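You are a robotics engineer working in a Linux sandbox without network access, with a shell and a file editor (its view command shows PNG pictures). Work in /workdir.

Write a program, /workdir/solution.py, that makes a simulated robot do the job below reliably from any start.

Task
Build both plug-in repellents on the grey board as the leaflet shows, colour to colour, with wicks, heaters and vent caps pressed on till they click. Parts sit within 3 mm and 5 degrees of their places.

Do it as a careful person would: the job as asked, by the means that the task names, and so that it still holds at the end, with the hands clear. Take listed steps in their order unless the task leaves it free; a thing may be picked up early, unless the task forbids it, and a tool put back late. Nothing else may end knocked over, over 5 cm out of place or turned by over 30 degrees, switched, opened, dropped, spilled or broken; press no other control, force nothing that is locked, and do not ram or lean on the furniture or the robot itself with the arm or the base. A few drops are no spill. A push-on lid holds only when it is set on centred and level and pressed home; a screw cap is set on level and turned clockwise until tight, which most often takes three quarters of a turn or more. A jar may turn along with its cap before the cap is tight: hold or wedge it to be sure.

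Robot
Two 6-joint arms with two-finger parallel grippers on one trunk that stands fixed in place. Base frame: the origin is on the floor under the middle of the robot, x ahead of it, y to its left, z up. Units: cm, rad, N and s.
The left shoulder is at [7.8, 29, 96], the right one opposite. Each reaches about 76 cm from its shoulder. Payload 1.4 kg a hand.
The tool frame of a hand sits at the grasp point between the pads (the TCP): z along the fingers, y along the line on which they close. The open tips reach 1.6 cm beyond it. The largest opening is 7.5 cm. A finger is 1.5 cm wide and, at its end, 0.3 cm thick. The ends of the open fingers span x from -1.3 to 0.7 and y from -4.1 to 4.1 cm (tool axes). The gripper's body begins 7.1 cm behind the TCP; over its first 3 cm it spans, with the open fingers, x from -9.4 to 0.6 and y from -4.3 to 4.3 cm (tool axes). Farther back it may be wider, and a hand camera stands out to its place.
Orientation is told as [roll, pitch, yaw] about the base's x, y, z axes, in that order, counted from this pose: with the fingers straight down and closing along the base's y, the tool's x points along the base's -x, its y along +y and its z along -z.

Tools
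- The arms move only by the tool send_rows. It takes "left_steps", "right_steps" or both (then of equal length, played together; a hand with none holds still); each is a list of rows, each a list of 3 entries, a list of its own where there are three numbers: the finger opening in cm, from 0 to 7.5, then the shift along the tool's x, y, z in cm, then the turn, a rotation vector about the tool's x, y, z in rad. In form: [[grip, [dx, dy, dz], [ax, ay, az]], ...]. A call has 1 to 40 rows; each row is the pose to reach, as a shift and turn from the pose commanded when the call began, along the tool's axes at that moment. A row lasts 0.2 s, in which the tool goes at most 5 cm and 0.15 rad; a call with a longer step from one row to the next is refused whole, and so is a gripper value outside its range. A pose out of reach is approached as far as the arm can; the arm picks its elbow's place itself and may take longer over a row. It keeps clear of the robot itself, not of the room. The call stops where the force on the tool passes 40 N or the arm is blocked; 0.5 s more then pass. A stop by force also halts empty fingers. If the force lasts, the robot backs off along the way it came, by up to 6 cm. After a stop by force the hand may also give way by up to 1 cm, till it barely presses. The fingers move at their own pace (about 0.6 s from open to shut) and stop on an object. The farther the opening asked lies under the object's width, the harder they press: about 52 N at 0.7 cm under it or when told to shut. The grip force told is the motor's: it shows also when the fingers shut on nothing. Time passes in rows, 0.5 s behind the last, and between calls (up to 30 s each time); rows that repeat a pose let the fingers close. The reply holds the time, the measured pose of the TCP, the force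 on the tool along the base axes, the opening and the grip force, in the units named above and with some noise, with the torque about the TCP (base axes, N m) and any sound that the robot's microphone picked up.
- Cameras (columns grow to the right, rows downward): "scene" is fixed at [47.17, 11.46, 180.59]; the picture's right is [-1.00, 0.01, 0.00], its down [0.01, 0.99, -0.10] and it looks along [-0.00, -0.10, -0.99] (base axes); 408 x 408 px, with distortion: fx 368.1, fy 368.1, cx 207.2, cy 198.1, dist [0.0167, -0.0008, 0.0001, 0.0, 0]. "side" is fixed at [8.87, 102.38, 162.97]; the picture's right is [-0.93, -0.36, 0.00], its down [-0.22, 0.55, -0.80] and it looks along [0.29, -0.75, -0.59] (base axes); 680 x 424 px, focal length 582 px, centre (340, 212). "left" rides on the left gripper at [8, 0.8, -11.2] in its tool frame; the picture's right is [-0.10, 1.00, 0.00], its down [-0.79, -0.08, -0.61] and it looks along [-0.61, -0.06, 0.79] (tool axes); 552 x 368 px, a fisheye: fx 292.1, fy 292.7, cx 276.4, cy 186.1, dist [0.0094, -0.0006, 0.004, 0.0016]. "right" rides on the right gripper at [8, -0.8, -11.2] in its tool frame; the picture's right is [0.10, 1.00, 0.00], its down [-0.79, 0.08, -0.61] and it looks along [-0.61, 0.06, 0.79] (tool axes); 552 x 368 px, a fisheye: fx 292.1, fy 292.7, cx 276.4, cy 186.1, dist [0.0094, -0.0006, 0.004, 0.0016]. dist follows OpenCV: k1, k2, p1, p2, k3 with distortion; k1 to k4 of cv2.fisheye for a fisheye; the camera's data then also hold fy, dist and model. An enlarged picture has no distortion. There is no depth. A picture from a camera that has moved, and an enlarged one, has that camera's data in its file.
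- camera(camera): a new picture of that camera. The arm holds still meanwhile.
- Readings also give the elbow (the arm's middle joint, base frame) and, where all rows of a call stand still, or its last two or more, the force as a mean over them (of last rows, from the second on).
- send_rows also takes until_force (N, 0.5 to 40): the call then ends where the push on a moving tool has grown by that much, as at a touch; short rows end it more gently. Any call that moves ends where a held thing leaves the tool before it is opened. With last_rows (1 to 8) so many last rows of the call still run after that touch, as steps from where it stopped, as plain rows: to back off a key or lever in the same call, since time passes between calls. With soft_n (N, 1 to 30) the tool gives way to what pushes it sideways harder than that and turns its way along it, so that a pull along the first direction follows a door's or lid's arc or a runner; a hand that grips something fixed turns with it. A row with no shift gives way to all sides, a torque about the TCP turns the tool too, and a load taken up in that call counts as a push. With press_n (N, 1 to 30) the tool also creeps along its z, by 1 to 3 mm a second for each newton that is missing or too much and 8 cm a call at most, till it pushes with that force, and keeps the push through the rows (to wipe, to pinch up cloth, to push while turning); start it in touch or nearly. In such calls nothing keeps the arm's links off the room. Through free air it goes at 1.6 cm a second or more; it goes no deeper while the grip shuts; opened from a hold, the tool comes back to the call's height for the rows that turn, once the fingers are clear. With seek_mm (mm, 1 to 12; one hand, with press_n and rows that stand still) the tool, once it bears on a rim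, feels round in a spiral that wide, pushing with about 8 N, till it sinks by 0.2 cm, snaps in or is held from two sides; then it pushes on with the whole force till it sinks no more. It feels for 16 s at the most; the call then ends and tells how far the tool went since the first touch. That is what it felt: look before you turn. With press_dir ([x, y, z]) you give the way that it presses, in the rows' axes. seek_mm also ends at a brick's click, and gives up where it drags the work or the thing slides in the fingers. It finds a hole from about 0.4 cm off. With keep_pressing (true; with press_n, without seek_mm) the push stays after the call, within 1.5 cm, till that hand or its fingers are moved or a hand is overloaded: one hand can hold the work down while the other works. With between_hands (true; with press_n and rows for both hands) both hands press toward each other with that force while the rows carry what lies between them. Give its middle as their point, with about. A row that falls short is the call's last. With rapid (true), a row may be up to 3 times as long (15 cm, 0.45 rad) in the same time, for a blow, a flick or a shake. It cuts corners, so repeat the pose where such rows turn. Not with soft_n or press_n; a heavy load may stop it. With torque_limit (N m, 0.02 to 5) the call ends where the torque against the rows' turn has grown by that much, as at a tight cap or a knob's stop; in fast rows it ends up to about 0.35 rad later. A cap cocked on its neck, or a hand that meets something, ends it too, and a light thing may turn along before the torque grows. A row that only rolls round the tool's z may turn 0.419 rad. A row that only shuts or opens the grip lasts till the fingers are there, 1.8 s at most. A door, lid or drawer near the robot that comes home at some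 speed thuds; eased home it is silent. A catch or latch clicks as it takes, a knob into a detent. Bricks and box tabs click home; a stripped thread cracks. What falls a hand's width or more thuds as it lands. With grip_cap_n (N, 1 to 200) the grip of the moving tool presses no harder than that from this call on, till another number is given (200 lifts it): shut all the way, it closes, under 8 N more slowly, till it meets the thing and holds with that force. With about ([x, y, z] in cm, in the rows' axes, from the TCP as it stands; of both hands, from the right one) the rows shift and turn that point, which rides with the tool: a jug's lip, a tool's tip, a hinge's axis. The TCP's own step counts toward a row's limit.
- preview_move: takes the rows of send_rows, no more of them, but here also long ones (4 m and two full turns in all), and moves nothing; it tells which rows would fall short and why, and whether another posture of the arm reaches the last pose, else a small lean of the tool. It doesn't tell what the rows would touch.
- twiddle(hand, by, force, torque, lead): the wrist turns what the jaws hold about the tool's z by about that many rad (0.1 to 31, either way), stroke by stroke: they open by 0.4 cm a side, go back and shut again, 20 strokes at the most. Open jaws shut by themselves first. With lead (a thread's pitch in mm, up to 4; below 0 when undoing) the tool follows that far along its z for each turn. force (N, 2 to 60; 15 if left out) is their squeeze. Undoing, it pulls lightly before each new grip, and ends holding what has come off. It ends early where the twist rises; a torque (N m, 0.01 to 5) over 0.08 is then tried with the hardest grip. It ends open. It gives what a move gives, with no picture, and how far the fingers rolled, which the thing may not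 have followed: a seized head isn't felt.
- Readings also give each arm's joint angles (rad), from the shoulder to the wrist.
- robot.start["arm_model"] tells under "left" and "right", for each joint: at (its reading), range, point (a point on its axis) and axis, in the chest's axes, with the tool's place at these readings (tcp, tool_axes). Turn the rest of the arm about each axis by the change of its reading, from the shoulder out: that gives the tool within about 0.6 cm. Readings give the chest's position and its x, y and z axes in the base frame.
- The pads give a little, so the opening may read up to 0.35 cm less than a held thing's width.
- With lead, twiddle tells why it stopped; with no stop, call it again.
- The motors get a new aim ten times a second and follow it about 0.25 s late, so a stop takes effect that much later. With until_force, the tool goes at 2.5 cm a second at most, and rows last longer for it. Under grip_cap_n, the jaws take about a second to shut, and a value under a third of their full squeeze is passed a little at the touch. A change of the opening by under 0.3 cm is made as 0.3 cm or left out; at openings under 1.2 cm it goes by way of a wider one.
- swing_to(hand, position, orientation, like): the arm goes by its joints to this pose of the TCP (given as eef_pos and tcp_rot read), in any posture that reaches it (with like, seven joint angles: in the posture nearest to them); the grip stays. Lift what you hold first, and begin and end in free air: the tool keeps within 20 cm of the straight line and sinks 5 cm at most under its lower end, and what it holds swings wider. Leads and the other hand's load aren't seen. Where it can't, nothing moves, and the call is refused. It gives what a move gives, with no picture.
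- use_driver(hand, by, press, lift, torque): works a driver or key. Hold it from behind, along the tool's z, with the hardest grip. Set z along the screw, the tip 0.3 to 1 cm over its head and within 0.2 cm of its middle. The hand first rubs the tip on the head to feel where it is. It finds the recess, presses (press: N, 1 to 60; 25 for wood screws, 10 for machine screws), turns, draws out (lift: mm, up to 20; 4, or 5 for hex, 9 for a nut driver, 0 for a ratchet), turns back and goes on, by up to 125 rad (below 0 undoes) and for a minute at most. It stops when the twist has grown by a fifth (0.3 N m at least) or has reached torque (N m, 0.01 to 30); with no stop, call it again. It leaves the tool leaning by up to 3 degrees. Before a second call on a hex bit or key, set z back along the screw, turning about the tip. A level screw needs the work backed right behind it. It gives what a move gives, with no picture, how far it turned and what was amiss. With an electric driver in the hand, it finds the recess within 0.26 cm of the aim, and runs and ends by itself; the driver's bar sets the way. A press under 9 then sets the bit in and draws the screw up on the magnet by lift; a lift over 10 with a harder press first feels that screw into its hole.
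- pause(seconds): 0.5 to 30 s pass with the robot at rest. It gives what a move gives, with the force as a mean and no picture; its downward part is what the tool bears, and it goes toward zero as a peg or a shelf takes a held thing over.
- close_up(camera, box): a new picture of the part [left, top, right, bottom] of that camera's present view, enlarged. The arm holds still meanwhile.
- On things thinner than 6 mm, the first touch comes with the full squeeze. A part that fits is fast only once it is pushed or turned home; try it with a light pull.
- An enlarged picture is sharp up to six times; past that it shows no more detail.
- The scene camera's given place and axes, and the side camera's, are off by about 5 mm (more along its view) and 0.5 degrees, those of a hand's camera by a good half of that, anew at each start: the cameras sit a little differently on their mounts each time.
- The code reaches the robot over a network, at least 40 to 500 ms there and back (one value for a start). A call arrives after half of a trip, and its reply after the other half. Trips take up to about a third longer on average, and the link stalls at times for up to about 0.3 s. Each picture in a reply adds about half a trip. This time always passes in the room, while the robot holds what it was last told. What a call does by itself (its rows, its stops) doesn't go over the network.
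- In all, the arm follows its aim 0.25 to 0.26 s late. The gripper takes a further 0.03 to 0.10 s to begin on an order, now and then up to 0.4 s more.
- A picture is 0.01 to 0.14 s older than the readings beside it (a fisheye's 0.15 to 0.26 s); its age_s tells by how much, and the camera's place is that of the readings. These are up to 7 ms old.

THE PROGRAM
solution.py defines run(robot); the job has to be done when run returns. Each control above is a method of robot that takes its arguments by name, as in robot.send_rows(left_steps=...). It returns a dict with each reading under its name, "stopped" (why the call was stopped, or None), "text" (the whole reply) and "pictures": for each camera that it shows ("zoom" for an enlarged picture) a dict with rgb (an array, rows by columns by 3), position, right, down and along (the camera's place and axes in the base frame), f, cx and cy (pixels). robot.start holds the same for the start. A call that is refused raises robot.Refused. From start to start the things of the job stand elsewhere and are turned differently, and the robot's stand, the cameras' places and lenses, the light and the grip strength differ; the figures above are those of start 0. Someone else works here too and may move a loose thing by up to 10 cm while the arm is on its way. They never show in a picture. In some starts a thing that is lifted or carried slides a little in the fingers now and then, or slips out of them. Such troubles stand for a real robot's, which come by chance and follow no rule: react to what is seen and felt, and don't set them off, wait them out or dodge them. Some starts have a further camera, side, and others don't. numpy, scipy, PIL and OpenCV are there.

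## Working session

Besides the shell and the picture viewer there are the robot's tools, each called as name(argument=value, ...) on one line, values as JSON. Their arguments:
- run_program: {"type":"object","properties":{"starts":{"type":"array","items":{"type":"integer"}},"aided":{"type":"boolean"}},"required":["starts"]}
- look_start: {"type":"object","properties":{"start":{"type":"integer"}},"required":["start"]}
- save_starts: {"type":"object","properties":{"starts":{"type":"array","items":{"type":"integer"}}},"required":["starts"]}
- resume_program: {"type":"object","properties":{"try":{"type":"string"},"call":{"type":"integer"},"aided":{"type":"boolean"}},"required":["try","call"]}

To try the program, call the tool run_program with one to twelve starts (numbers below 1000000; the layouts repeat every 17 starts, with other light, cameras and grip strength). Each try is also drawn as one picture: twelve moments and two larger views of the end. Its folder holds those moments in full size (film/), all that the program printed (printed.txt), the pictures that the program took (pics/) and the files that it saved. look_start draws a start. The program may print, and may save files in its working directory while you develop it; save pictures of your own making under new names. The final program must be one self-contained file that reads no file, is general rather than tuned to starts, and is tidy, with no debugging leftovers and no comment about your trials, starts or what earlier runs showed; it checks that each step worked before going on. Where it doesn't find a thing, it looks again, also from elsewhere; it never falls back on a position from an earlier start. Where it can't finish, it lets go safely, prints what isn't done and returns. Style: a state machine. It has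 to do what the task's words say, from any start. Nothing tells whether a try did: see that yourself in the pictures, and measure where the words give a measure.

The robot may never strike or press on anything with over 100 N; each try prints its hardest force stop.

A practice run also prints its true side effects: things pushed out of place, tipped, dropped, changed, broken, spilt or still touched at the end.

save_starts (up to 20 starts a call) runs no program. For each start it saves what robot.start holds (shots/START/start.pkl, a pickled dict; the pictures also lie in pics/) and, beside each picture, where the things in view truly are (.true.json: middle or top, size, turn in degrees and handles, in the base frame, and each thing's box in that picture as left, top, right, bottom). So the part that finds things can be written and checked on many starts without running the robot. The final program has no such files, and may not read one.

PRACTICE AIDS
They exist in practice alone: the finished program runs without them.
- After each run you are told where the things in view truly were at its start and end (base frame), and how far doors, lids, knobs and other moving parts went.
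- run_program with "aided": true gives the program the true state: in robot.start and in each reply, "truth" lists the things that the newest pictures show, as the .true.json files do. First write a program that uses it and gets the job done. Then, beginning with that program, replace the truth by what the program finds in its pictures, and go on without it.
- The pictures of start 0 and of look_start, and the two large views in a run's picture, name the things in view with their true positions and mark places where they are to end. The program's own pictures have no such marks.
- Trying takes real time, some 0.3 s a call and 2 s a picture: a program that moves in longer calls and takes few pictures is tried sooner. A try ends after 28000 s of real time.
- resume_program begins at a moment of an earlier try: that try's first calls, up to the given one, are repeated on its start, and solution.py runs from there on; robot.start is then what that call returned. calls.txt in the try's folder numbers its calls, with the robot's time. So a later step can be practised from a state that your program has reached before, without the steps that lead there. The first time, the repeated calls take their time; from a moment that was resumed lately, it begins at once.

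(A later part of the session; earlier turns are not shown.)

```bash
cd /workdir && cat src/g_arm.py src/h_room.py
```

```text
# ---------------------------------------------------------------- the cameras and the arms

GRIP_FORCE = 30


class Trouble(Exception):
    """A step did not work out; the job looks at the table anew."""


def tucked(heading):
    return np.array([heading, -0.38, 1.66, 1.35, 0.0, 0.0])


def square_box(pixels, lens, least):
    """The smallest square about the pixels that lies in the camera's picture."""
    size = np.array(np.shape(lens["rgb"])[1::-1])
    low, high = np.clip(pixels.min(0), 0, size), np.clip(pixels.max(0), 0, size)
    side = min(max(*(high - low), least), *size)
    corner = np.clip((low + high - side) / 2, 0, size - side)
    return [int(value) for value in (*corner, *(corner + side))]


def around(point, radius):
    return point + radius * np.r_[np.eye(3), -np.eye(3)]


class FixedCamera:
    def __init__(self, robot, name):
        self.robot, self.name, self.lens = robot, name, robot.start["pictures"][name]

    def overview(self):
        picture = dict(self.robot.camera(camera=self.name)["pictures"][self.name])
        if np.any(picture.get("dist", 0)):
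            matrix = np.array([[picture["f"], 0, picture["cx"]], [0, picture["f"], picture["cy"]], [0, 0, 1.0]])
            picture["rgb"] = cv2.undistort(np.ascontiguousarray(picture["rgb"]), matrix, np.array(picture["dist"], float))
        return View(picture)

    def look(self, points):
        """An enlarged picture that takes in these points."""
        box = square_box(View(self.lens).project(points), self.lens, 60)
        return View(self.robot.close_up(camera=self.name, box=box)["pictures"]["zoom"])


class Arm(Limb):
    """Each call asks for the step from the pose as read to the wanted one, which takes out the joints' sag."""

    def __init__(self, robot, hand):
        super().__init__(hand)
        self.robot, self.lens = robot, robot.start["pictures"][hand]
        self.reply, self.read = robot.start, tool_pose(robot.start, hand)
        self.given_mount = self.mount = inv(self.read) @ View(self.lens).camera
        self.gap, self.mount_share, self.parked, self.clicked = 7.5, 0.35, False, False
        self.part = self.grip = None

    @property
    def tool(self):
        return self.as_true(self.read)

    @property
    def opening(self):
        return self.reply[self.hand + "_finger_gap"]

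    @property
    def force(self):
        return np.array(self.reply.get(self.hand + "_mean force", self.reply[self.hand + "_wrist_force"]))

    @property
    def fingers(self):
        return fingers_shape(round(self.opening, 2)), self.tool

    def believe(self, tool):
        self.learn(self.read, tool)
        self.take_along()

    def take_along(self):
        if self.part:
            self.part.pose = self.tool @ inv(self.grip.tool)

    # ------------------------------------------------------------ moving

    def step(self, steps, **options):
        """One call through steps in the tool's frame. Gives why it stopped early, if it did."""
        rows = [[float(self.gap), step[:3, 3].tolist(), turn_of(step).tolist()] for step in steps]
        before, self.reply = self.opening, self.robot.send_rows(**{self.hand + "_steps": rows}, **options)
        self.read = tool_pose(self.reply, self.hand)
        self.take_along()
        heard = str(self.reply.get("heard"))
        self.clicked = (self.clicked or "snap" in heard or "click" in heard) and "pop" not in heard
        if self.part and self.opening < before - 0.4:
            raise Trouble(f"the {self.part.kind.name} slipped in the fingers")
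        return self.reply["stopped"]

    def send(self, tools, **options):
        return self.step(inv(self.read) @ self.as_read(tools), **options)

    def line(self, *stops, pace=1.5, **options):
        """Straight moves from pose to pose, at pace cm a row."""
        tools = [self.tool]
        for end in stops:
            start = tools[-1]
            count = int(max(distance_between(start, end) / pace, angle_between(start, end) / 0.07)) + 1
            tools += [between(start, end, (row + 1) / count) for row in range(count)]
        return self.send(tools[1:41], **options)

    def settle(self, tool, tolerance, tries=3):
        """Moves till the readings agree with the pose."""
        for _ in range(tries):
            if distance_between(tool, self.tool) < tolerance and angle_between(tool, self.tool) < 0.015:
                break
            self.line(tool)

    def follow(self, corners):
        reads = way_through(self.hand, corners)
        for first in range(0, len(reads) - 1, 39):
            if self.step(inv(self.read) @ reads[first:first + 40]):
                raise Trouble(f"the {self.hand} arm was stopped on its way: {self.reply['stopped']}")
        if distance_between(self.read, reads[-1]) > 4 or angle_between(self.read, reads[-1]) > 0.2:
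            raise Trouble(f"the {self.hand} arm fell short")

    def way(self, things, start, end):
        load = apply(inv(self.grip.tool), self.part.kind.cloud) if self.part else None
        corners = plan_way([thing for thing in things if thing is not self.part], self, start, end,
                           max(self.gap, self.opening), load)
        if corners is None:
            raise Trouble(f"the {self.hand} arm has no clear way")
        return corners

    def travel(self, things, tool):
        """Goes to a pose by a clear way. From the parking place it swings round tucked in, over what isn't surveyed."""
        here, end = self.joints(self.tool)[0], self.joints(tool)[0]
        corners = [here, *self.way(things, tucked(end[0]), end)] if self.parked else self.way(things, here, end)
        self.parked = False
        self.follow(corners)

    def park(self, things):
        """Tucks the arm in and swings it out to the side, clear of the table and of the cameras' view."""
        if not self.parked:
            here = self.joints(self.tool)[0]
            self.follow(self.way(things, here, tucked(here[0])) + [tucked(OUTWARD[self.hand] * np.pi / 2)])
            self.parked = True

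    def swing(self, heading):
        """Turns the tucked arm, high over everything, with the fingers wide open."""
        self.gap, self.parked = 7.5, False
        self.follow([self.joints(self.tool)[0], tucked(heading)])

    def touch(self, force, tools):
        """Goes through the poses while creeping down to bear on something with this force."""
        return self.send(tools, press_n=force, press_dir=(-self.read[2, :3]).tolist())

    def push(self, point, forces):
        """Pushes straight down with a point of the tool, harder and harder till something clicks, and eases off."""
        total = np.eye(4)
        for force in forces:
            if self.clicked:
                break
            step = yielding(self.hand, self.read, apply(self.read, point), self.force - Z * force)
            if self.step([between(np.eye(4), step, part) for part in (0.25, 0.5, 0.75, 1, 1, 1)]):
                return
            note("push", force, self.force, self.tool[:3, 3], self.clicked)  # DEV
            total = total @ step
        if forces:
            self.step([between(np.eye(4), inv(total), part) for part in (0.25, 0.5, 0.75, 1)])

    # ------------------------------------------------------------ gripping

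    def set_gap(self, gap, **options):
        self.gap = gap
        self.send([self.tool], **options)

    def grasp(self, part, grip):
        self.set_gap(0.0, grip_cap_n=GRIP_FORCE)
        note("gripped", self.opening, self.reply[self.hand + "_grip_force"], (inv(part.pose @ grip.tool) @ self.tool)[:3, 3])  # DEV
        part.handled = True
        if not -0.5 < self.opening - grip.width < 0.3:
            self.let_go(grip.gap)
            raise Trouble(f"the fingers missed the {part.kind.name}")
        self.part, self.grip = part, grip

    def let_go(self, gap):
        self.part = None
        for _ in range(3):
            self.set_gap(gap)
            if self.opening > gap - 0.6:
                return
        raise Trouble(f"the {self.hand} hand does not open")

    # ------------------------------------------------------------ seeing

    def zoom(self, pixels, least):
        picture = self.robot.close_up(camera=self.hand, box=square_box(pixels, self.lens, least))["pictures"]["zoom"]
        self.read = View(picture).camera @ inv(self.given_mount)
        self.take_along()
        return View(picture, self.tool @ self.mount)

    def overview(self):
        return self.zoom(np.array([[self.lens["cx"], self.lens["cy"]]]), np.inf)

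    def look(self, points):
        """An enlarged picture of the hand's camera that takes in these points."""
        local = apply(inv(self.tool @ self.mount), points)
        angle = np.arctan2(np.hypot(local[:, 0], local[:, 1]), local[:, 2])
        return self.zoom(unit(local[:, :2]) * angle[:, None] * self.lens["f"] + [self.lens["cx"], self.lens["cy"]], 100)

    def calibrate(self):
        """Finds where the camera truly sits, from the open fingers in its picture."""
        ends = [(x, y * (self.opening / 2 + 1.5), z) for y in (-1, 1) for x, z in ((1, 3), (-2, -2))]
        view = self.look(apply(self.tool, ends))
        shape, tool = self.fingers
        start = slide(view, shape, tool, (), 0.8, 0.08)[1]
        share, seen = refine(view, shape, start, (), tool, springs(0.3, 0.006), (0.4, 0.25, 0.15, 0.08, 0.05))
        if share > self.mount_share:
            self.mount, self.mount_share = inv(seen) @ view.camera, share
        note("mount", round(share, 2), (self.mount - self.given_mount)[:3, 3])  # DEV


# ---------------------------------------------------------------- what stands where

LEAST_SCORE = {"board": 0.45, "leaflet": 0.45, "block": 0.5, "heater": 0.45, "cap": 0.5, "bottle": 0.42, "wick": 0.6}
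STOCK = [(BOARD, 1), (LEAFLET, 1), (BLOCK, 2), *[(kind, 1) for kind in (*HEATER.values(), *CAP.values())],
         (BOTTLE, 2), (WICK, 2)]


def rests_on(upper, lower):
    return upper.middle[2] > lower.middle[2] + 1 and lower.distance(upper.points).min() < 0.5


def both_ways(kind, frame):
    """The pose, and for a turned part that lies on its side also the pose end for end."""
    return [frame] + ([turned_about(frame, kind.middle, np.pi)] if kind.turned and abs(frame[2, 2]) < 0.5 else [])


class Room:
    """The model of the table and what is on it."""

    def __init__(self, robot):
        self.things, self.spots, self.mounted = [Thing(ROBOT, np.eye(4))], np.zeros((0, 2)), {}
        self.cameras = [FixedCamera(robot, name) for name in ("scene", "side") if name in robot.start["pictures"]]

    def all(self, kind):
        return [thing for thing in self.things if thing.kind is kind]

    def without(self, *left_out):
        return [thing for thing in self.things if thing not in left_out]

    @property
    def board(self):
        return self.all(BOARD)[0]

    def mount(self, part, frame):
        """Notes that a part sits on the board, and so goes wherever that goes."""
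        part.pose, self.mounted[part] = frame, inv(self.board.pose) @ frame

    def loose(self, *left_out):
        return [thing for thing in self.without(*left_out, *self.mounted) if thing.kind not in (ROBOT, LEAFLET, WALL)]

    def missing(self):
        return [kind for kind, count in STOCK if len(self.all(kind)) < count]

    def confirm(self, camera, paints, kind, frame, known):
        """Looks closely at a likely pose. Gives the true pose, or None if no such thing is there."""
        if kind is not LEAFLET:
            paints = Paints(camera.look(around(apply(frame, kind.middle), kind.radius + 3.5)), paints.table)
        score, frame = max((paints.polish(kind, start, 2.5, known) for start in both_ways(kind, frame)), key=lambda row: row[0])
        grain = max(kind.radius / 14, 0.3)
        share, frame = refine(paints.view, kind.shape, frame, [thing.body for thing in known], frame,
                              springs((grain, grain, 0.01), (0.001, 0.001, 0.1)), grain * np.array([1.5, 1, 0.6, 0.4]))
        note("confirm", kind.name, round(score, 2), round(share, 2), apply(frame, kind.middle))  # DEV
        return frame if score > LEAST_SCORE[kind.name] and share > 0.25 else None

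    def candidates(self, paints, kind):
        """Lists of (score, pose) for a kind of thing, from its likeliest ways to rest to the less likely ones."""
        if kind.name == "heater":
            yield sorted((paints.polish(kind, block.pose @ spin(Z * angle) @ HEATER_ON_BLOCK, 2, self.things)
                          for block in self.all(BLOCK) for angle in (0, np.pi)), key=lambda row: -row[0])
        yield paints.search(kind, kind.rests[:1], self.things)
        if kind.rests[1:]:
            yield paints.search(kind, kind.rests[1:], self.things)

    def find(self, camera, paints, kind, count):
        """Searches an overview till count things of the kind are known."""
        for found in self.candidates(paints, kind):
            for score, frame in found[:count + 2]:
                vacant = all(thing.distance(apply(frame, kind.cloud)).min() > -1.2 for thing in self.all(kind))
                if score > 0.8 * LEAST_SCORE[kind.name] and vacant:
                    frame = self.confirm(camera, paints, kind, frame, self.things)
                    self.things += [Thing(kind, frame)] if frame is not None else []
                if len(self.all(kind)) == count:
                    return

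    def search(self, camera, paints):
        for kind, count in STOCK:
            if len(self.all(kind)) < count:
                self.find(camera, paints, kind, count)
            if kind is BOARD and self.all(BOARD):
                for part, frame in self.mounted.items():
                    part.pose = self.board.pose @ frame
        for leaflet in self.all(LEAFLET) if not self.all(WALL) else ():
            heading = spin(Z * paints.table_heading(math.atan2(leaflet.pose[1, 1], leaflet.pose[0, 1])))
            self.things.append(Thing(WALL, pose(leaflet.pose[:3, 3] * [1, 1, 0]) @ heading @ pose(X * WALL_BEHIND_LEAFLET)))

    def check(self, camera, paints, thing):
        """Follows a known thing that may have shifted a little, and forgets it if it is gone."""
        others = self.without(thing, *[other for other in self.loose() if other.handled and rests_on(other, thing)])
        score, frame = paints.polish(thing.kind, thing.pose, 2.5, others)
        moved = np.linalg.norm(apply(frame, thing.kind.cloud) - thing.points, axis=1).max() > 0.7 + 0.05 * thing.kind.radius
        if score < 0.8 * LEAST_SCORE[thing.kind.name]:
            frame = None
        elif moved or thing.handled:
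            frame = self.confirm(camera, paints, thing.kind, frame, others)
        else:
            frame = thing.pose
        note("check", thing.kind.name, round(score, 2), "gone" if frame is None else (frame - thing.pose)[:3, 3])  # DEV
        if frame is None:
            self.things.remove(thing)
        else:
            thing.pose, thing.handled = frame, False

    def survey(self, held):
        """Brings the model up to date from the fixed cameras."""
        for camera in self.cameras:
            paints = Paints(camera.overview())
            if camera is self.cameras[0]:
                for thing in self.loose(*held):
                    self.check(camera, paints, thing)
                spots = grid(*[np.arange(low, high, 2.5) for low, high in WORK_AREA.T]).reshape(-1, 2)
                self.spots = spots[paints.bare(spots, 5.5)]
            self.search(camera, paints)
            if not self.missing():
                break

    def is_disturbed(self):
        """Whether bare table shows where a loose thing should be."""
        places = np.array([thing.middle[:2] for thing in self.loose()])
        return Paints(self.cameras[0].overview()).bare(places, 1.5).any()

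    def is_on_table(self, point):
        return len(self.spots) > 10 and (ConvexHull(self.spots).equations @ [*point[:2], 1]).max() < 1.0

    def free_spots(self, part):
        """Some places, well apart, to set the part down on: roomy, in easy reach and not far from it."""
        points = on_table(self.spots)
        room = np.min([thing.distance(points + Z * height) for thing in self.without(part) for height in (0.5, 6.0)], axis=0)
        reach = np.min([np.linalg.norm(self.spots - base[:2], axis=1) for base in BASE.values()], axis=0)
        worth = np.minimum(room, 13) - 0.25 * np.abs(reach - 42) - 0.08 * np.linalg.norm(points - part.middle, axis=1)
        worth -= np.maximum(np.linalg.norm(points - self.board.middle, axis=1) - 36, 0)
        spots = []
        for index in np.argsort(-worth):
            if room[index] > part.kind.radius + 1.5 and all(np.linalg.norm(self.spots[index] - spot) > 6 for spot in spots):
                spots.append(self.spots[index])
        return spots[:10]

    def rests(self, part):
        """Poses, with their costs, in which the part can wait for a new grip. A heater stands best on a block."""
        kind, yaws = part.kind, [spin(Z * angle) for angle in np.radians(np.arange(0, 360, 20))]
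        is_heater = kind.name == "heater"
        rests = [(pose((*spot, TABLE_Z)) @ yaw @ rest, 1.0 * is_heater + 0.7 * index) for spot in self.free_spots(part)
                 for index, rest in enumerate(kind.rests[:2]) for yaw in (yaws[:1] if is_spinless(kind, rest) else yaws)]
        for block, yaw, x, y in itertools.product(self.all(BLOCK) * is_heater, yaws, (-1, 1), (-6.5, -2, 2, 6.5)):
            heater = Thing(kind, block.pose @ pose((x, y, BLOCK_TOP)) @ yaw @ pose(-HEATER_WEIGHT))
            if (block.distance(apply(heater.pose, HEATER_PINS)).min() > 0.7
                    and clearances(self.without(part, block), heater.points, 2.0).min() > 1):
                rests.append((heater.pose, 0.0))
        return rests
```

```bash
cd /workdir && cat src/i_job.py
```

```text
# ---------------------------------------------------------------- the job

STEPS = {"bottle": {colour: BOTTLE for colour in SIDES}, "wick": {colour: WICK for colour in SIDES},
         "heater": HEATER, "cap": CAP}
PRESS_FORCES, MOST_PRESSES, MOST_EFFORT = (19, 29, 36, 38), 5, 22


def fit(view, kind, frame, others, reach, stiffness):
    """Finds a thing within reach (cm) of its expected pose in a close view. Gives the share that fits, and the pose."""
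    ray, grain, best = apply(frame, kind.middle) - view.camera[:3, 3], 0.15 + 0.03 * kind.radius, (0.0, frame)
    steps = grain * np.array([2, 1.4, 1, 0.6, 0.3, 0.15])
    for farther, yaw in ((0, 0), (0.07, 0), (-0.07, 0), (0, 0.1), (0, -0.1), (0, 0.22), (0, -0.22))[:7 if reach > 2 else 3]:
        start = turned_about(shifted(frame, farther * ray), kind.middle, yaw)
        start = slide(view, kind.shape, start, others, reach, grain)[1]
        best = max(best, refine(view, kind.shape, start, others, frame, stiffness, steps), key=lambda row: row[0])
        if best[0] > 0.7:
            break
    for farther in (0.02, -0.02, 0.035, -0.035):
        if 0.35 < best[0] < 0.82:
            start = slide(view, kind.shape, shifted(best[1], farther * ray), others, 0.3, 0.06)[1]
            best = max(best, refine(view, kind.shape, start, others, frame, stiffness, steps[3:]), key=lambda row: row[0])
    keep(view, [(kind.shape, best[1])], others, kind.name)  # DEV
    return best


def aligned(kind, frame, goal):
    """The goal pose; for a turned part, spun about its axis to lie nearest to frame."""
    if not kind.turned:
        return goal
    relative = inv(goal) @ frame
    return goal @ spin(Z * math.atan2(relative[1, 0] - relative[0, 1], relative[0, 0] + relative[1, 1]))


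def misfit(part, seat):
    """How far the part strays sideways from over its seat at the most, and how high over it it is."""
    off = inv(aligned(part.kind, part.pose, seat)) @ part.pose
    return np.linalg.norm((apply(off, part.kind.cloud) - part.kind.cloud)[:, :2], axis=1).max(), off[2, 3]


class Job:
    """The state machine. Each state is a method that gives the next state."""

    def __init__(self, robot):
        self.room, self.arms = Room(robot), [Arm(robot, hand) for hand in HANDS]
        self.failures = Trouble, robot.Refused, np.linalg.LinAlgError
        self.arm = self.part = self.place = self.move = None
        self.built, self.unheard, self.presses, self.effort = {}, [], 0, 0

    def run(self, state):
        while state:
            note("state", state.__name__)  # DEV
            try:
                state = state()
            except self.failures as trouble:
                print("Trouble:", trouble)
                note("TROUBLE", trouble)  # DEV
                self.effort += 2
                state = self.recover if self.effort < MOST_EFFORT + 8 else self.give_up

    @property
    def way(self):
        return SEATS[self.place[0]]

    def seat(self, name, colour):
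        """Where a part belongs. A wick goes by its bottle, which has some play in its ring."""
        seat = self.room.board.pose @ pose((SIDES[colour], RING_Y, SEATS[name].height))
        if name == "wick":
            seat[:2, 3] = apply(self.built["bottle", colour].pose, Z * 5)[:2]
        return seat

    def take_arm(self, arm):
        for other in self.arms:
            if other is not arm:
                other.park(self.room.things)
        self.arm = arm

    # ------------------------------------------------------------ seeing with the hand's camera

    def bodies_near(self, *left_out):
        tool = self.arm.tool[:3, 3]
        return [self.arm.fingers] + [thing.body for thing in self.room.without(*left_out)
                                     if np.linalg.norm(thing.middle - tool) < 32]

    def sight(self, thing, reach):
        """Corrects the arm's place by a thing that it sees. Gives the picture, which also takes in the current part.

        The heaters and caps that are home have no play, so they count as part of the board."""
        arm, kind = self.arm, copy.copy(thing.kind)
        fixed = [part for (name, _), part in self.built.items() if thing is self.room.board and name in ("heater", "cap")]
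        for part in fixed:
            kind.shape = kind.shape.joined(part.kind.shape, (inv(thing.pose) @ part.pose)[:3, 3])
        if arm.mount_share < 0.6 and arm.opening > 2.5 and not arm.part:
            arm.calibrate()
        view = arm.look(np.vstack([thing.points, around(thing.middle, kind.radius * 0.6 + reach), self.part.points]))
        fits = [fit(view, kind, frame, self.bodies_near(thing, *fixed), reach, springs(1.5, 0.06))
                for frame in both_ways(kind, thing.pose)[:2 if reach > 2 else 1]]
        share, seen = max(fits, key=lambda row: row[0])
        offset = apply(seen, kind.middle) - thing.middle
        note("sight", kind.name, [round(row[0], 2) for row in fits], offset, np.degrees(turn_of(seen @ inv(thing.pose))))  # DEV
        if share < 0.45 or share > fits[0][0] + 0.1 or (np.linalg.norm(offset) > 3.6 and not thing.doubted):
            thing.handled = thing.doubted = True
            raise Trouble(f"the {kind.name} is not where it was")
        if thing is not self.room.board:
            thing.pose = turned_about(thing.pose, kind.middle, turn_of(fits[0][1] @ inv(thing.pose))[2])
        arm.believe(thing.pose @ inv(fits[0][1]) @ arm.tool)
        note("  arm", arm.hand, (arm.tool - arm.read)[:3, 3], np.degrees(turn_of(arm.tool @ inv(arm.read))), "q", arm.joints(arm.tool)[0], np.degrees(arm.offsets[3:]))  # DEV
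        self.room.all(ROBOT)[0].pose = pose((arm.tool - arm.read)[:3, 3] * [1, 1, 0])
        view.camera = arm.tool @ arm.mount
        return view

    def measure(self, view, starts, stiffness):
        """The pose of the current part as this picture shows it, or else a closer one; None if neither does."""
        part, best = self.part, (0.45, None)
        for closer in (False, True)[view is None:]:
            view = self.arm.look(around(part.middle, part.kind.radius + 1.0)) if closer else view
            for start in starts:
                share, seen = 0.0, start
                for _ in range(4):
                    before, (share, seen) = seen, fit(view, part.kind, seen, self.bodies_near(part), 1.2, stiffness)
                    if angle_between(before, seen) < 0.04:
                        break
                best = max(best, (share, seen), key=lambda row: row[0])
                note("measure", closer, round(share, 2))  # DEV
                if best[0] > (0.6 if closer else 0.68):
                    return best[1]
        return best[1]

    def sight_held(self, view=None):
        """Finds how the part sits in the fingers, in which it may have slid or swung."""
        arm = self.arm
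        starts = [arm.tool @ spin(Y * pitch) @ inv(arm.grip.tool) for pitch in (0, 0.22, -0.22, 0.45, -0.45)]
        seen = self.measure(view, starts, springs((0.4, 0.1, 0.4), (0.02, 0.12, 0.03), arm.tool[:3, :3]))
        if seen is not None:
            note("held", (apply(seen, self.part.kind.middle) - self.part.middle) @ arm.tool[:3, :3], np.degrees(turn_of(seen @ inv(self.part.pose)) @ arm.tool[:3, :3]))  # DEV
            arm.grip = arm.grip._replace(tool=inv(seen) @ arm.tool)
            arm.take_along()

    def sight_with_bottle(self, bottle):
        """Finds the held wick and the bottle that takes it in one close picture."""
        view = self.arm.look(np.vstack([around(self.part.middle, WICK.radius + 0.8), bottle.points]))
        self.sight_held(view)
        share, seen = fit(view, BOTTLE, bottle.pose, self.bodies_near(bottle), 0.5, springs((0.1, 0.1, 0.01), 0.002))
        note("support", round(share, 2), (seen - bottle.pose)[:3, 3])  # DEV
        if share > 0.45:
            self.room.mount(bottle, seen)

    def sight_seated(self, reach):
        """Gives the height over its seat of the part that was put there, unless it has gone astray."""
        part, seat = self.part, self.seat(*self.place)
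        seen = self.measure(self.sight(self.room.board, reach), [part.pose], springs((0.2, 0.2, 0.6), 0.06))
        if seen is not None:
            self.room.mount(part, seen)
        stray, height = misfit(part, seat)
        note("seated", (inv(seat) @ part.pose)[:3, 3], np.degrees(turn_of(inv(aligned(part.kind, part.pose, seat)) @ part.pose)), round(stray, 2))  # DEV
        if not self.arm.clicked and (seen is None or stray > 0.9 or height > self.way.engaged + 0.2):
            self.unseat()
        return height

    def unseat(self):
        del self.room.mounted[self.part]
        raise Trouble(f"the {self.place[0]} does not sit on its place")

    # ------------------------------------------------------------ states: finding and choosing

    def survey(self):
        self.take_arm(None)
        self.room.survey([arm.part for arm in self.arms])
        return self.look_around if self.room.missing() else self.choose

    def look_around(self):
        """Searches with the hands' cameras for what the fixed ones don't show."""
        for arm, bearing in itertools.product(self.arms, (0.3, -0.3, -0.9)):
            if self.room.missing() and not any(other.part for other in self.arms):
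                self.take_arm(arm)
                arm.swing(OUTWARD[arm.hand] * bearing)
                self.room.search(arm, Paints(arm.overview()))
        return self.choose

    def glance(self):
        return self.survey if self.room.is_disturbed() else self.choose

    def choose(self):
        """Takes the next step of the leaflet, with the part and seat that suit each other best."""
        room, self.effort = self.room, self.effort + 1
        steps = [(name, colour) for name in STEPS for colour in SIDES if (name, colour) not in self.built]
        if not steps or self.effort > MOST_EFFORT or not room.all(BOARD):
            return self.finish
        if self.part in room.mounted and self.place in steps:
            return self.press
        if any(arm.part for arm in self.arms):
            return self.replan
        options = [(plan_move(room.things, self.arms, part, self.seat(*place), room.rests(part)), part, place)
                   for place in steps if place[0] == steps[0][0]
                   for part in room.all(STEPS[place[0]][place[1]]) if part not in room.mounted]
        if not options:
            raise Trouble(f"no {steps[0][0]} is in sight")

        def total(option):
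            move, part, place = option
            rest = [other.cost if other else 100 for other, thing, seat in options if thing is not part and seat != place]
            return min(rest, default=0) + (1.01 * move.cost - 0.5 * (move.arm is self.arm) if move else 101)

        self.move, self.part, self.place = min(options, key=total)
        note("choose", self.place, self.part.middle, [row[0] and round(float(row[0].cost), 1) for row in options], self.move and (self.move.arm.hand, self.move.grip.width, self.move.seated))  # DEV
        self.presses = 0
        return self.fetch if self.move else self.drag

    def replan(self, direct=True):
        """Finds a new way on for the part that is in the hand."""
        arm = next(arm for arm in self.arms if arm.part)
        self.effort += 1
        self.take_arm(arm)
        move = plan_move(self.room.things, self.arms, self.part, self.seat(*self.place), self.room.rests(self.part),
                         (arm, arm.grip), direct and self.effort < MOST_EFFORT)
        self.move = (move or self.move._replace(goal=self.move.start, seated=False))._replace(start=self.move.start)
        return self.carry

    # ------------------------------------------------------------ states: moving a part

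    def hover(self, aim, height, gap):
        """Brings the hand over the tool pose that aim gives for the part as it is seen. Gives that pose."""
        arm = self.arm
        arm.gap = gap
        arm.travel(self.room.things, backed(aim(), height))
        for reach in (3.5, 1.0, 1.0):
            self.sight(self.part, reach)
            tool = aim()
            above = backed(tool, arm.tool[2, 3] - tool[2, 3])
            if distance_between(above, arm.tool) < 1.0 and angle_between(above, arm.tool) < 0.06:
                break
            arm.line(backed(tool, height - 1))
        return tool

    def drag(self):
        part = self.part
        drag = plan_drag(self.room.things, self.arms, part, self.room.is_on_table)
        if drag is None:
            raise Trouble(f"the {part.kind.name} is out of reach")
        arm = drag.arm
        self.take_arm(arm)
        tool = self.hover(lambda: tip_pose(top_of(part), drag.tool[:3, :3]), 4.0, 3.0)
        arm.gap, part.handled = 0.0, True
        arm.line(shifted(tool, Z * 2.0))
        arm.settle(shifted(tool, Z * 0.5), 0.15)
        arm.touch(4, [arm.tool] * 6)
        note("on top", arm.tool[:3, 3] - tool[:3, 3], arm.force)  # DEV
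        arm.touch(4, [shifted(arm.tool, drag.shift * part) for part in np.linspace(0.05, 1, 20)])
        arm.line(shifted(arm.tool, Z * 4.0))
        part.pose = shifted(part.pose, (arm.tool - tool)[:3, 3] * [1, 1, 0])
        return self.survey

    def fetch(self):
        part, move, arm = self.part, self.move, self.move.arm
        self.take_arm(arm)
        part.pose = move.start
        tool = self.hover(lambda: part.pose @ move.grip.tool, HOVER, move.grip.gap)
        if not is_usable(self.room.things, arm, tool, move.grip.gap):
            return self.choose
        arm.line(backed(tool, 3.5), backed(tool, 1.0))
        for _ in range(3):
            stopped = arm.line(tool, pace=0.5, until_force=15)
            if distance_between(tool, arm.tool) < 0.2:
                break
        note("down", stopped, arm.tool[:3, 3] - tool[:3, 3], arm.force)  # DEV
        if distance_between(tool, arm.tool) > 0.6:
            part.handled = True
            raise Trouble(f"the fingers don't get down to the {part.kind.name}")
        arm.grasp(part, move.grip)
        arm.line(shifted(arm.tool, Z * HOVER), pace=1.2)
        return self.carry

    def carry(self):
        arm, move = self.arm, self.move
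        arm.travel(self.room.things, shifted(move.goal, Z * (self.way.clear if move.seated else HOVER)) @ arm.grip.tool)
        return self.insert if move.seated else self.set_down

    def set_down(self):
        arm, part, goal = self.arm, self.part, self.move.goal
        for block in self.room.all(BLOCK):
            if rests_on(Thing(part.kind, goal), block):
                on_block = inv(block.pose) @ goal
                self.sight(block, 3.0)
                goal = block.pose @ on_block
        self.sight_held()
        tool = aligned(part.kind, part.pose, goal) @ arm.grip.tool
        arm.line(shifted(tool, Z * 3.0), shifted(tool, Z * 1.5))
        arm.touch(3, [shifted(tool, Z * (arm.tool - tool)[2, 3])] * 10)
        note("set down", arm.tool[:3, 3] - tool[:3, 3], arm.force)  # DEV
        arm.believe(shifted(arm.tool, Z * np.clip((tool - arm.tool)[2, 3], -1.5, 1.5)))
        arm.let_go(arm.grip.gap)
        part.pose = shifted(goal, (part.pose - goal)[:3, 3] * [1, 1, 0])
        arm.line(backed(arm.tool, HOVER))
        return self.survey if any(thing.doubted and thing.handled for thing in self.room.things) else self.choose

    def line_up(self):
        """Brings the held part to just over its seat. Gives the tool pose that has it home, if that can be had."""
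        arm, part, way = self.arm, self.part, self.way
        for attempt in range(6):
            view = self.sight(self.room.board, 0.8 if attempt else 3.0)
            if part.kind is WICK:
                self.sight_with_bottle(self.built["bottle", self.place[1]])
            else:
                self.sight_held(view)
            seat = self.seat(*self.place)
            stray, height = misfit(part, seat)
            home = aligned(part.kind, part.pose, seat) @ arm.grip.tool
            note("align", (inv(seat) @ part.pose)[:3, 3], round(stray, 2))  # DEV
            if height < way.mouth + 0.7 and stray < 0.22 + 0.04 * attempt:
                return home
            if not is_usable(self.room.without(part), arm, shifted(home, Z * way.lowest), arm.grip.gap):
                return None
            arm.line(shifted(home, Z * max(height, way.mouth + 0.8)), shifted(home, Z * way.mouth), pace=0.8)
        raise Trouble(f"the {part.kind.name} does not line up with its place")

    def insert(self):
        arm, part, way = self.arm, self.part, self.way
        arm.clicked = False
        for attempt, force in enumerate((8, 12, 16)):
            home = self.line_up()
            if home is None:
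                return self.replan
            stopped = arm.line(shifted(home, Z * ((arm.tool - home)[2, 3] - 0.25)), shifted(home, Z * (way.lowest or -0.2)),
                               pace=0.45, until_force=force)
            note("lowered", bool(stopped), arm.tool[:3, 3] - home[:3, 3], arm.force)  # DEV
            if (attempt or part.kind is not WICK) and (arm.tool - home)[2, 3] > way.engaged:
                arm.send([arm.tool] * 4, press_n=8, press_dir=(-arm.read[2, :3]).tolist(), seek_mm=4)
                note("sought", arm.tool[:3, 3] - home[:3, 3], arm.force, arm.reply["stopped"])  # DEV
            if (arm.tool - home)[2, 3] < way.engaged or arm.clicked:
                arm.let_go(arm.grip.gap)
                self.room.mount(part, aligned(part.kind, part.pose, self.seat(*self.place)))
                arm.line(backed(arm.tool, 4.0))
                return self.verify if arm.clicked or part.kind in (BOTTLE, WICK) else self.press
            arm.line(shifted(home, Z * way.mouth))
        raise Trouble(f"the {part.kind.name} does not go in")

    # ------------------------------------------------------------ states: pressing home and checking

    def straddle(self, tool):
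        """Sets the fingers about the wick's rod. A wick that leans has its collar on the bottle's rim: they right it."""
        arm, part = self.arm, self.part
        bore, collar, top = apply(part.pose, np.outer((1.9, 5.3, 6.5), Z)) * [1, 1, 0]
        upright, lean, leans = shifted(tool, bore - collar), top - bore, misfit(part, self.seat(*self.place))[1] > 0.33
        arm.line(*[shifted(upright, lean + Z * height) for height in (2.0, 0.7)], pace=0.8)
        arm.set_gap(self.way.press_gap)
        if leans:
            stops = [shifted(upright, Z * 0.7 + shift) for shift in (-0.4 * unit(lean), 0.3 * unit(lean), 0)]
            arm.line(*stops, pace=0.2)
        return upright

    def press(self):
        part, way = self.part, self.way
        arm, tool = plan_press(self.room.things, self.arms, part, self.arm)
        if arm is None:
            raise Trouble(f"the {part.kind.name} can't be pressed home")
        self.take_arm(arm)
        arm.gap, arm.clicked = 2.8, False
        arm.travel(self.room.things, shifted(tool, Z * 3.8))
        if part.kind is BOTTLE:
            return self.verify
        for reach in (3.0, 0.8):
            self.sight_seated(reach)
            tool = tip_pose(apply(part.pose, way.press_point), tool[:3, :3])
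            if np.linalg.norm((tool - arm.tool)[:2, 3]) < 1.0:
                break
            arm.line(shifted(tool, Z * 2.8))
        self.presses += 1
        home = tip_pose(apply(self.seat(*self.place), way.press_point), tool[:3, :3])
        if part.kind is WICK:
            tool = self.straddle(tool)
        else:
            arm.gap = way.press_gap
            arm.line(shifted(tool, Z * 2.0), shifted(tool, Z * 0.6), pace=0.8)
        arm.touch(6, [shifted(tool, Z * (arm.tool - tool)[2, 3])] * 7)
        note("touch", arm.tool[:3, 3] - home[:3, 3], arm.force)  # DEV
        is_perched = part.kind is WICK and (arm.tool - home)[2, 3] > 0.42 and self.presses < 3
        arm.push(lowest_tip(tool[:3, :3]), () if is_perched else PRESS_FORCES)
        note("eased", arm.tool[:3, 3] - home[:3, 3], arm.force)  # DEV
        arm.gap = 2.8
        arm.line(shifted(arm.tool, Z * 1.0), shifted(arm.tool, Z * 4.0))
        return self.verify

    def verify(self):
        part, seat = self.part, self.seat(*self.place)
        height = self.sight_seated(1.5)
        if part.kind is BOTTLE:
            if height > 0.35:
                self.unseat()
        elif not self.arm.clicked:
            if self.presses < MOST_PRESSES:
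                return self.press
            if height > 0.3:
                self.unseat()
            self.unheard.append(self.place)
        if part.kind is BOTTLE:
            seat[:2, 3] = part.middle[:2]
        self.room.mount(part, seat)
        self.built[self.place], self.effort = part, 0
        return self.glance

    # ------------------------------------------------------------ states: trouble and the end

    def recover(self):
        """Gets the hand clear. What it still holds is put aside; then the table is looked at anew."""
        arm = self.arm
        if arm and not arm.parked:
            arm.mishaps.append(arm.tool)
            if arm.part and arm.opening < 0.25:
                arm.part = None
            arm.line(shifted(arm.tool, Z * 3.5) if arm.part else backed(arm.tool, 3.5))
            if arm.part:
                self.part.doubted = True
                return self.replan(direct=False)
        return self.survey

    def give_up(self):
        """Lowers whatever is still held till it rests, and lets go of it."""
        for arm in self.arms:
            with contextlib.suppress(*self.failures):
                if arm.part:
                    arm.touch(3, [arm.tool] * 25)
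                    arm.let_go(arm.grip.gap)
                    arm.line(backed(arm.tool, HOVER))
        return self.finish

    def finish(self):
        for arm in self.arms:
            with contextlib.suppress(*self.failures):
                arm.park(self.room.things)
        undone = [f"{colour} {name}" for name in STEPS for colour in SIDES if (name, colour) not in self.built]
        print("Not done: " + ", ".join(undone) if undone else "Both repellents are built.")
        for name, colour in self.unheard:
            print(f"The {colour} {name} sits on its place, but was not heard to click.")


def run(robot):
    job = Job(robot)
    job.run(job.survey)
```

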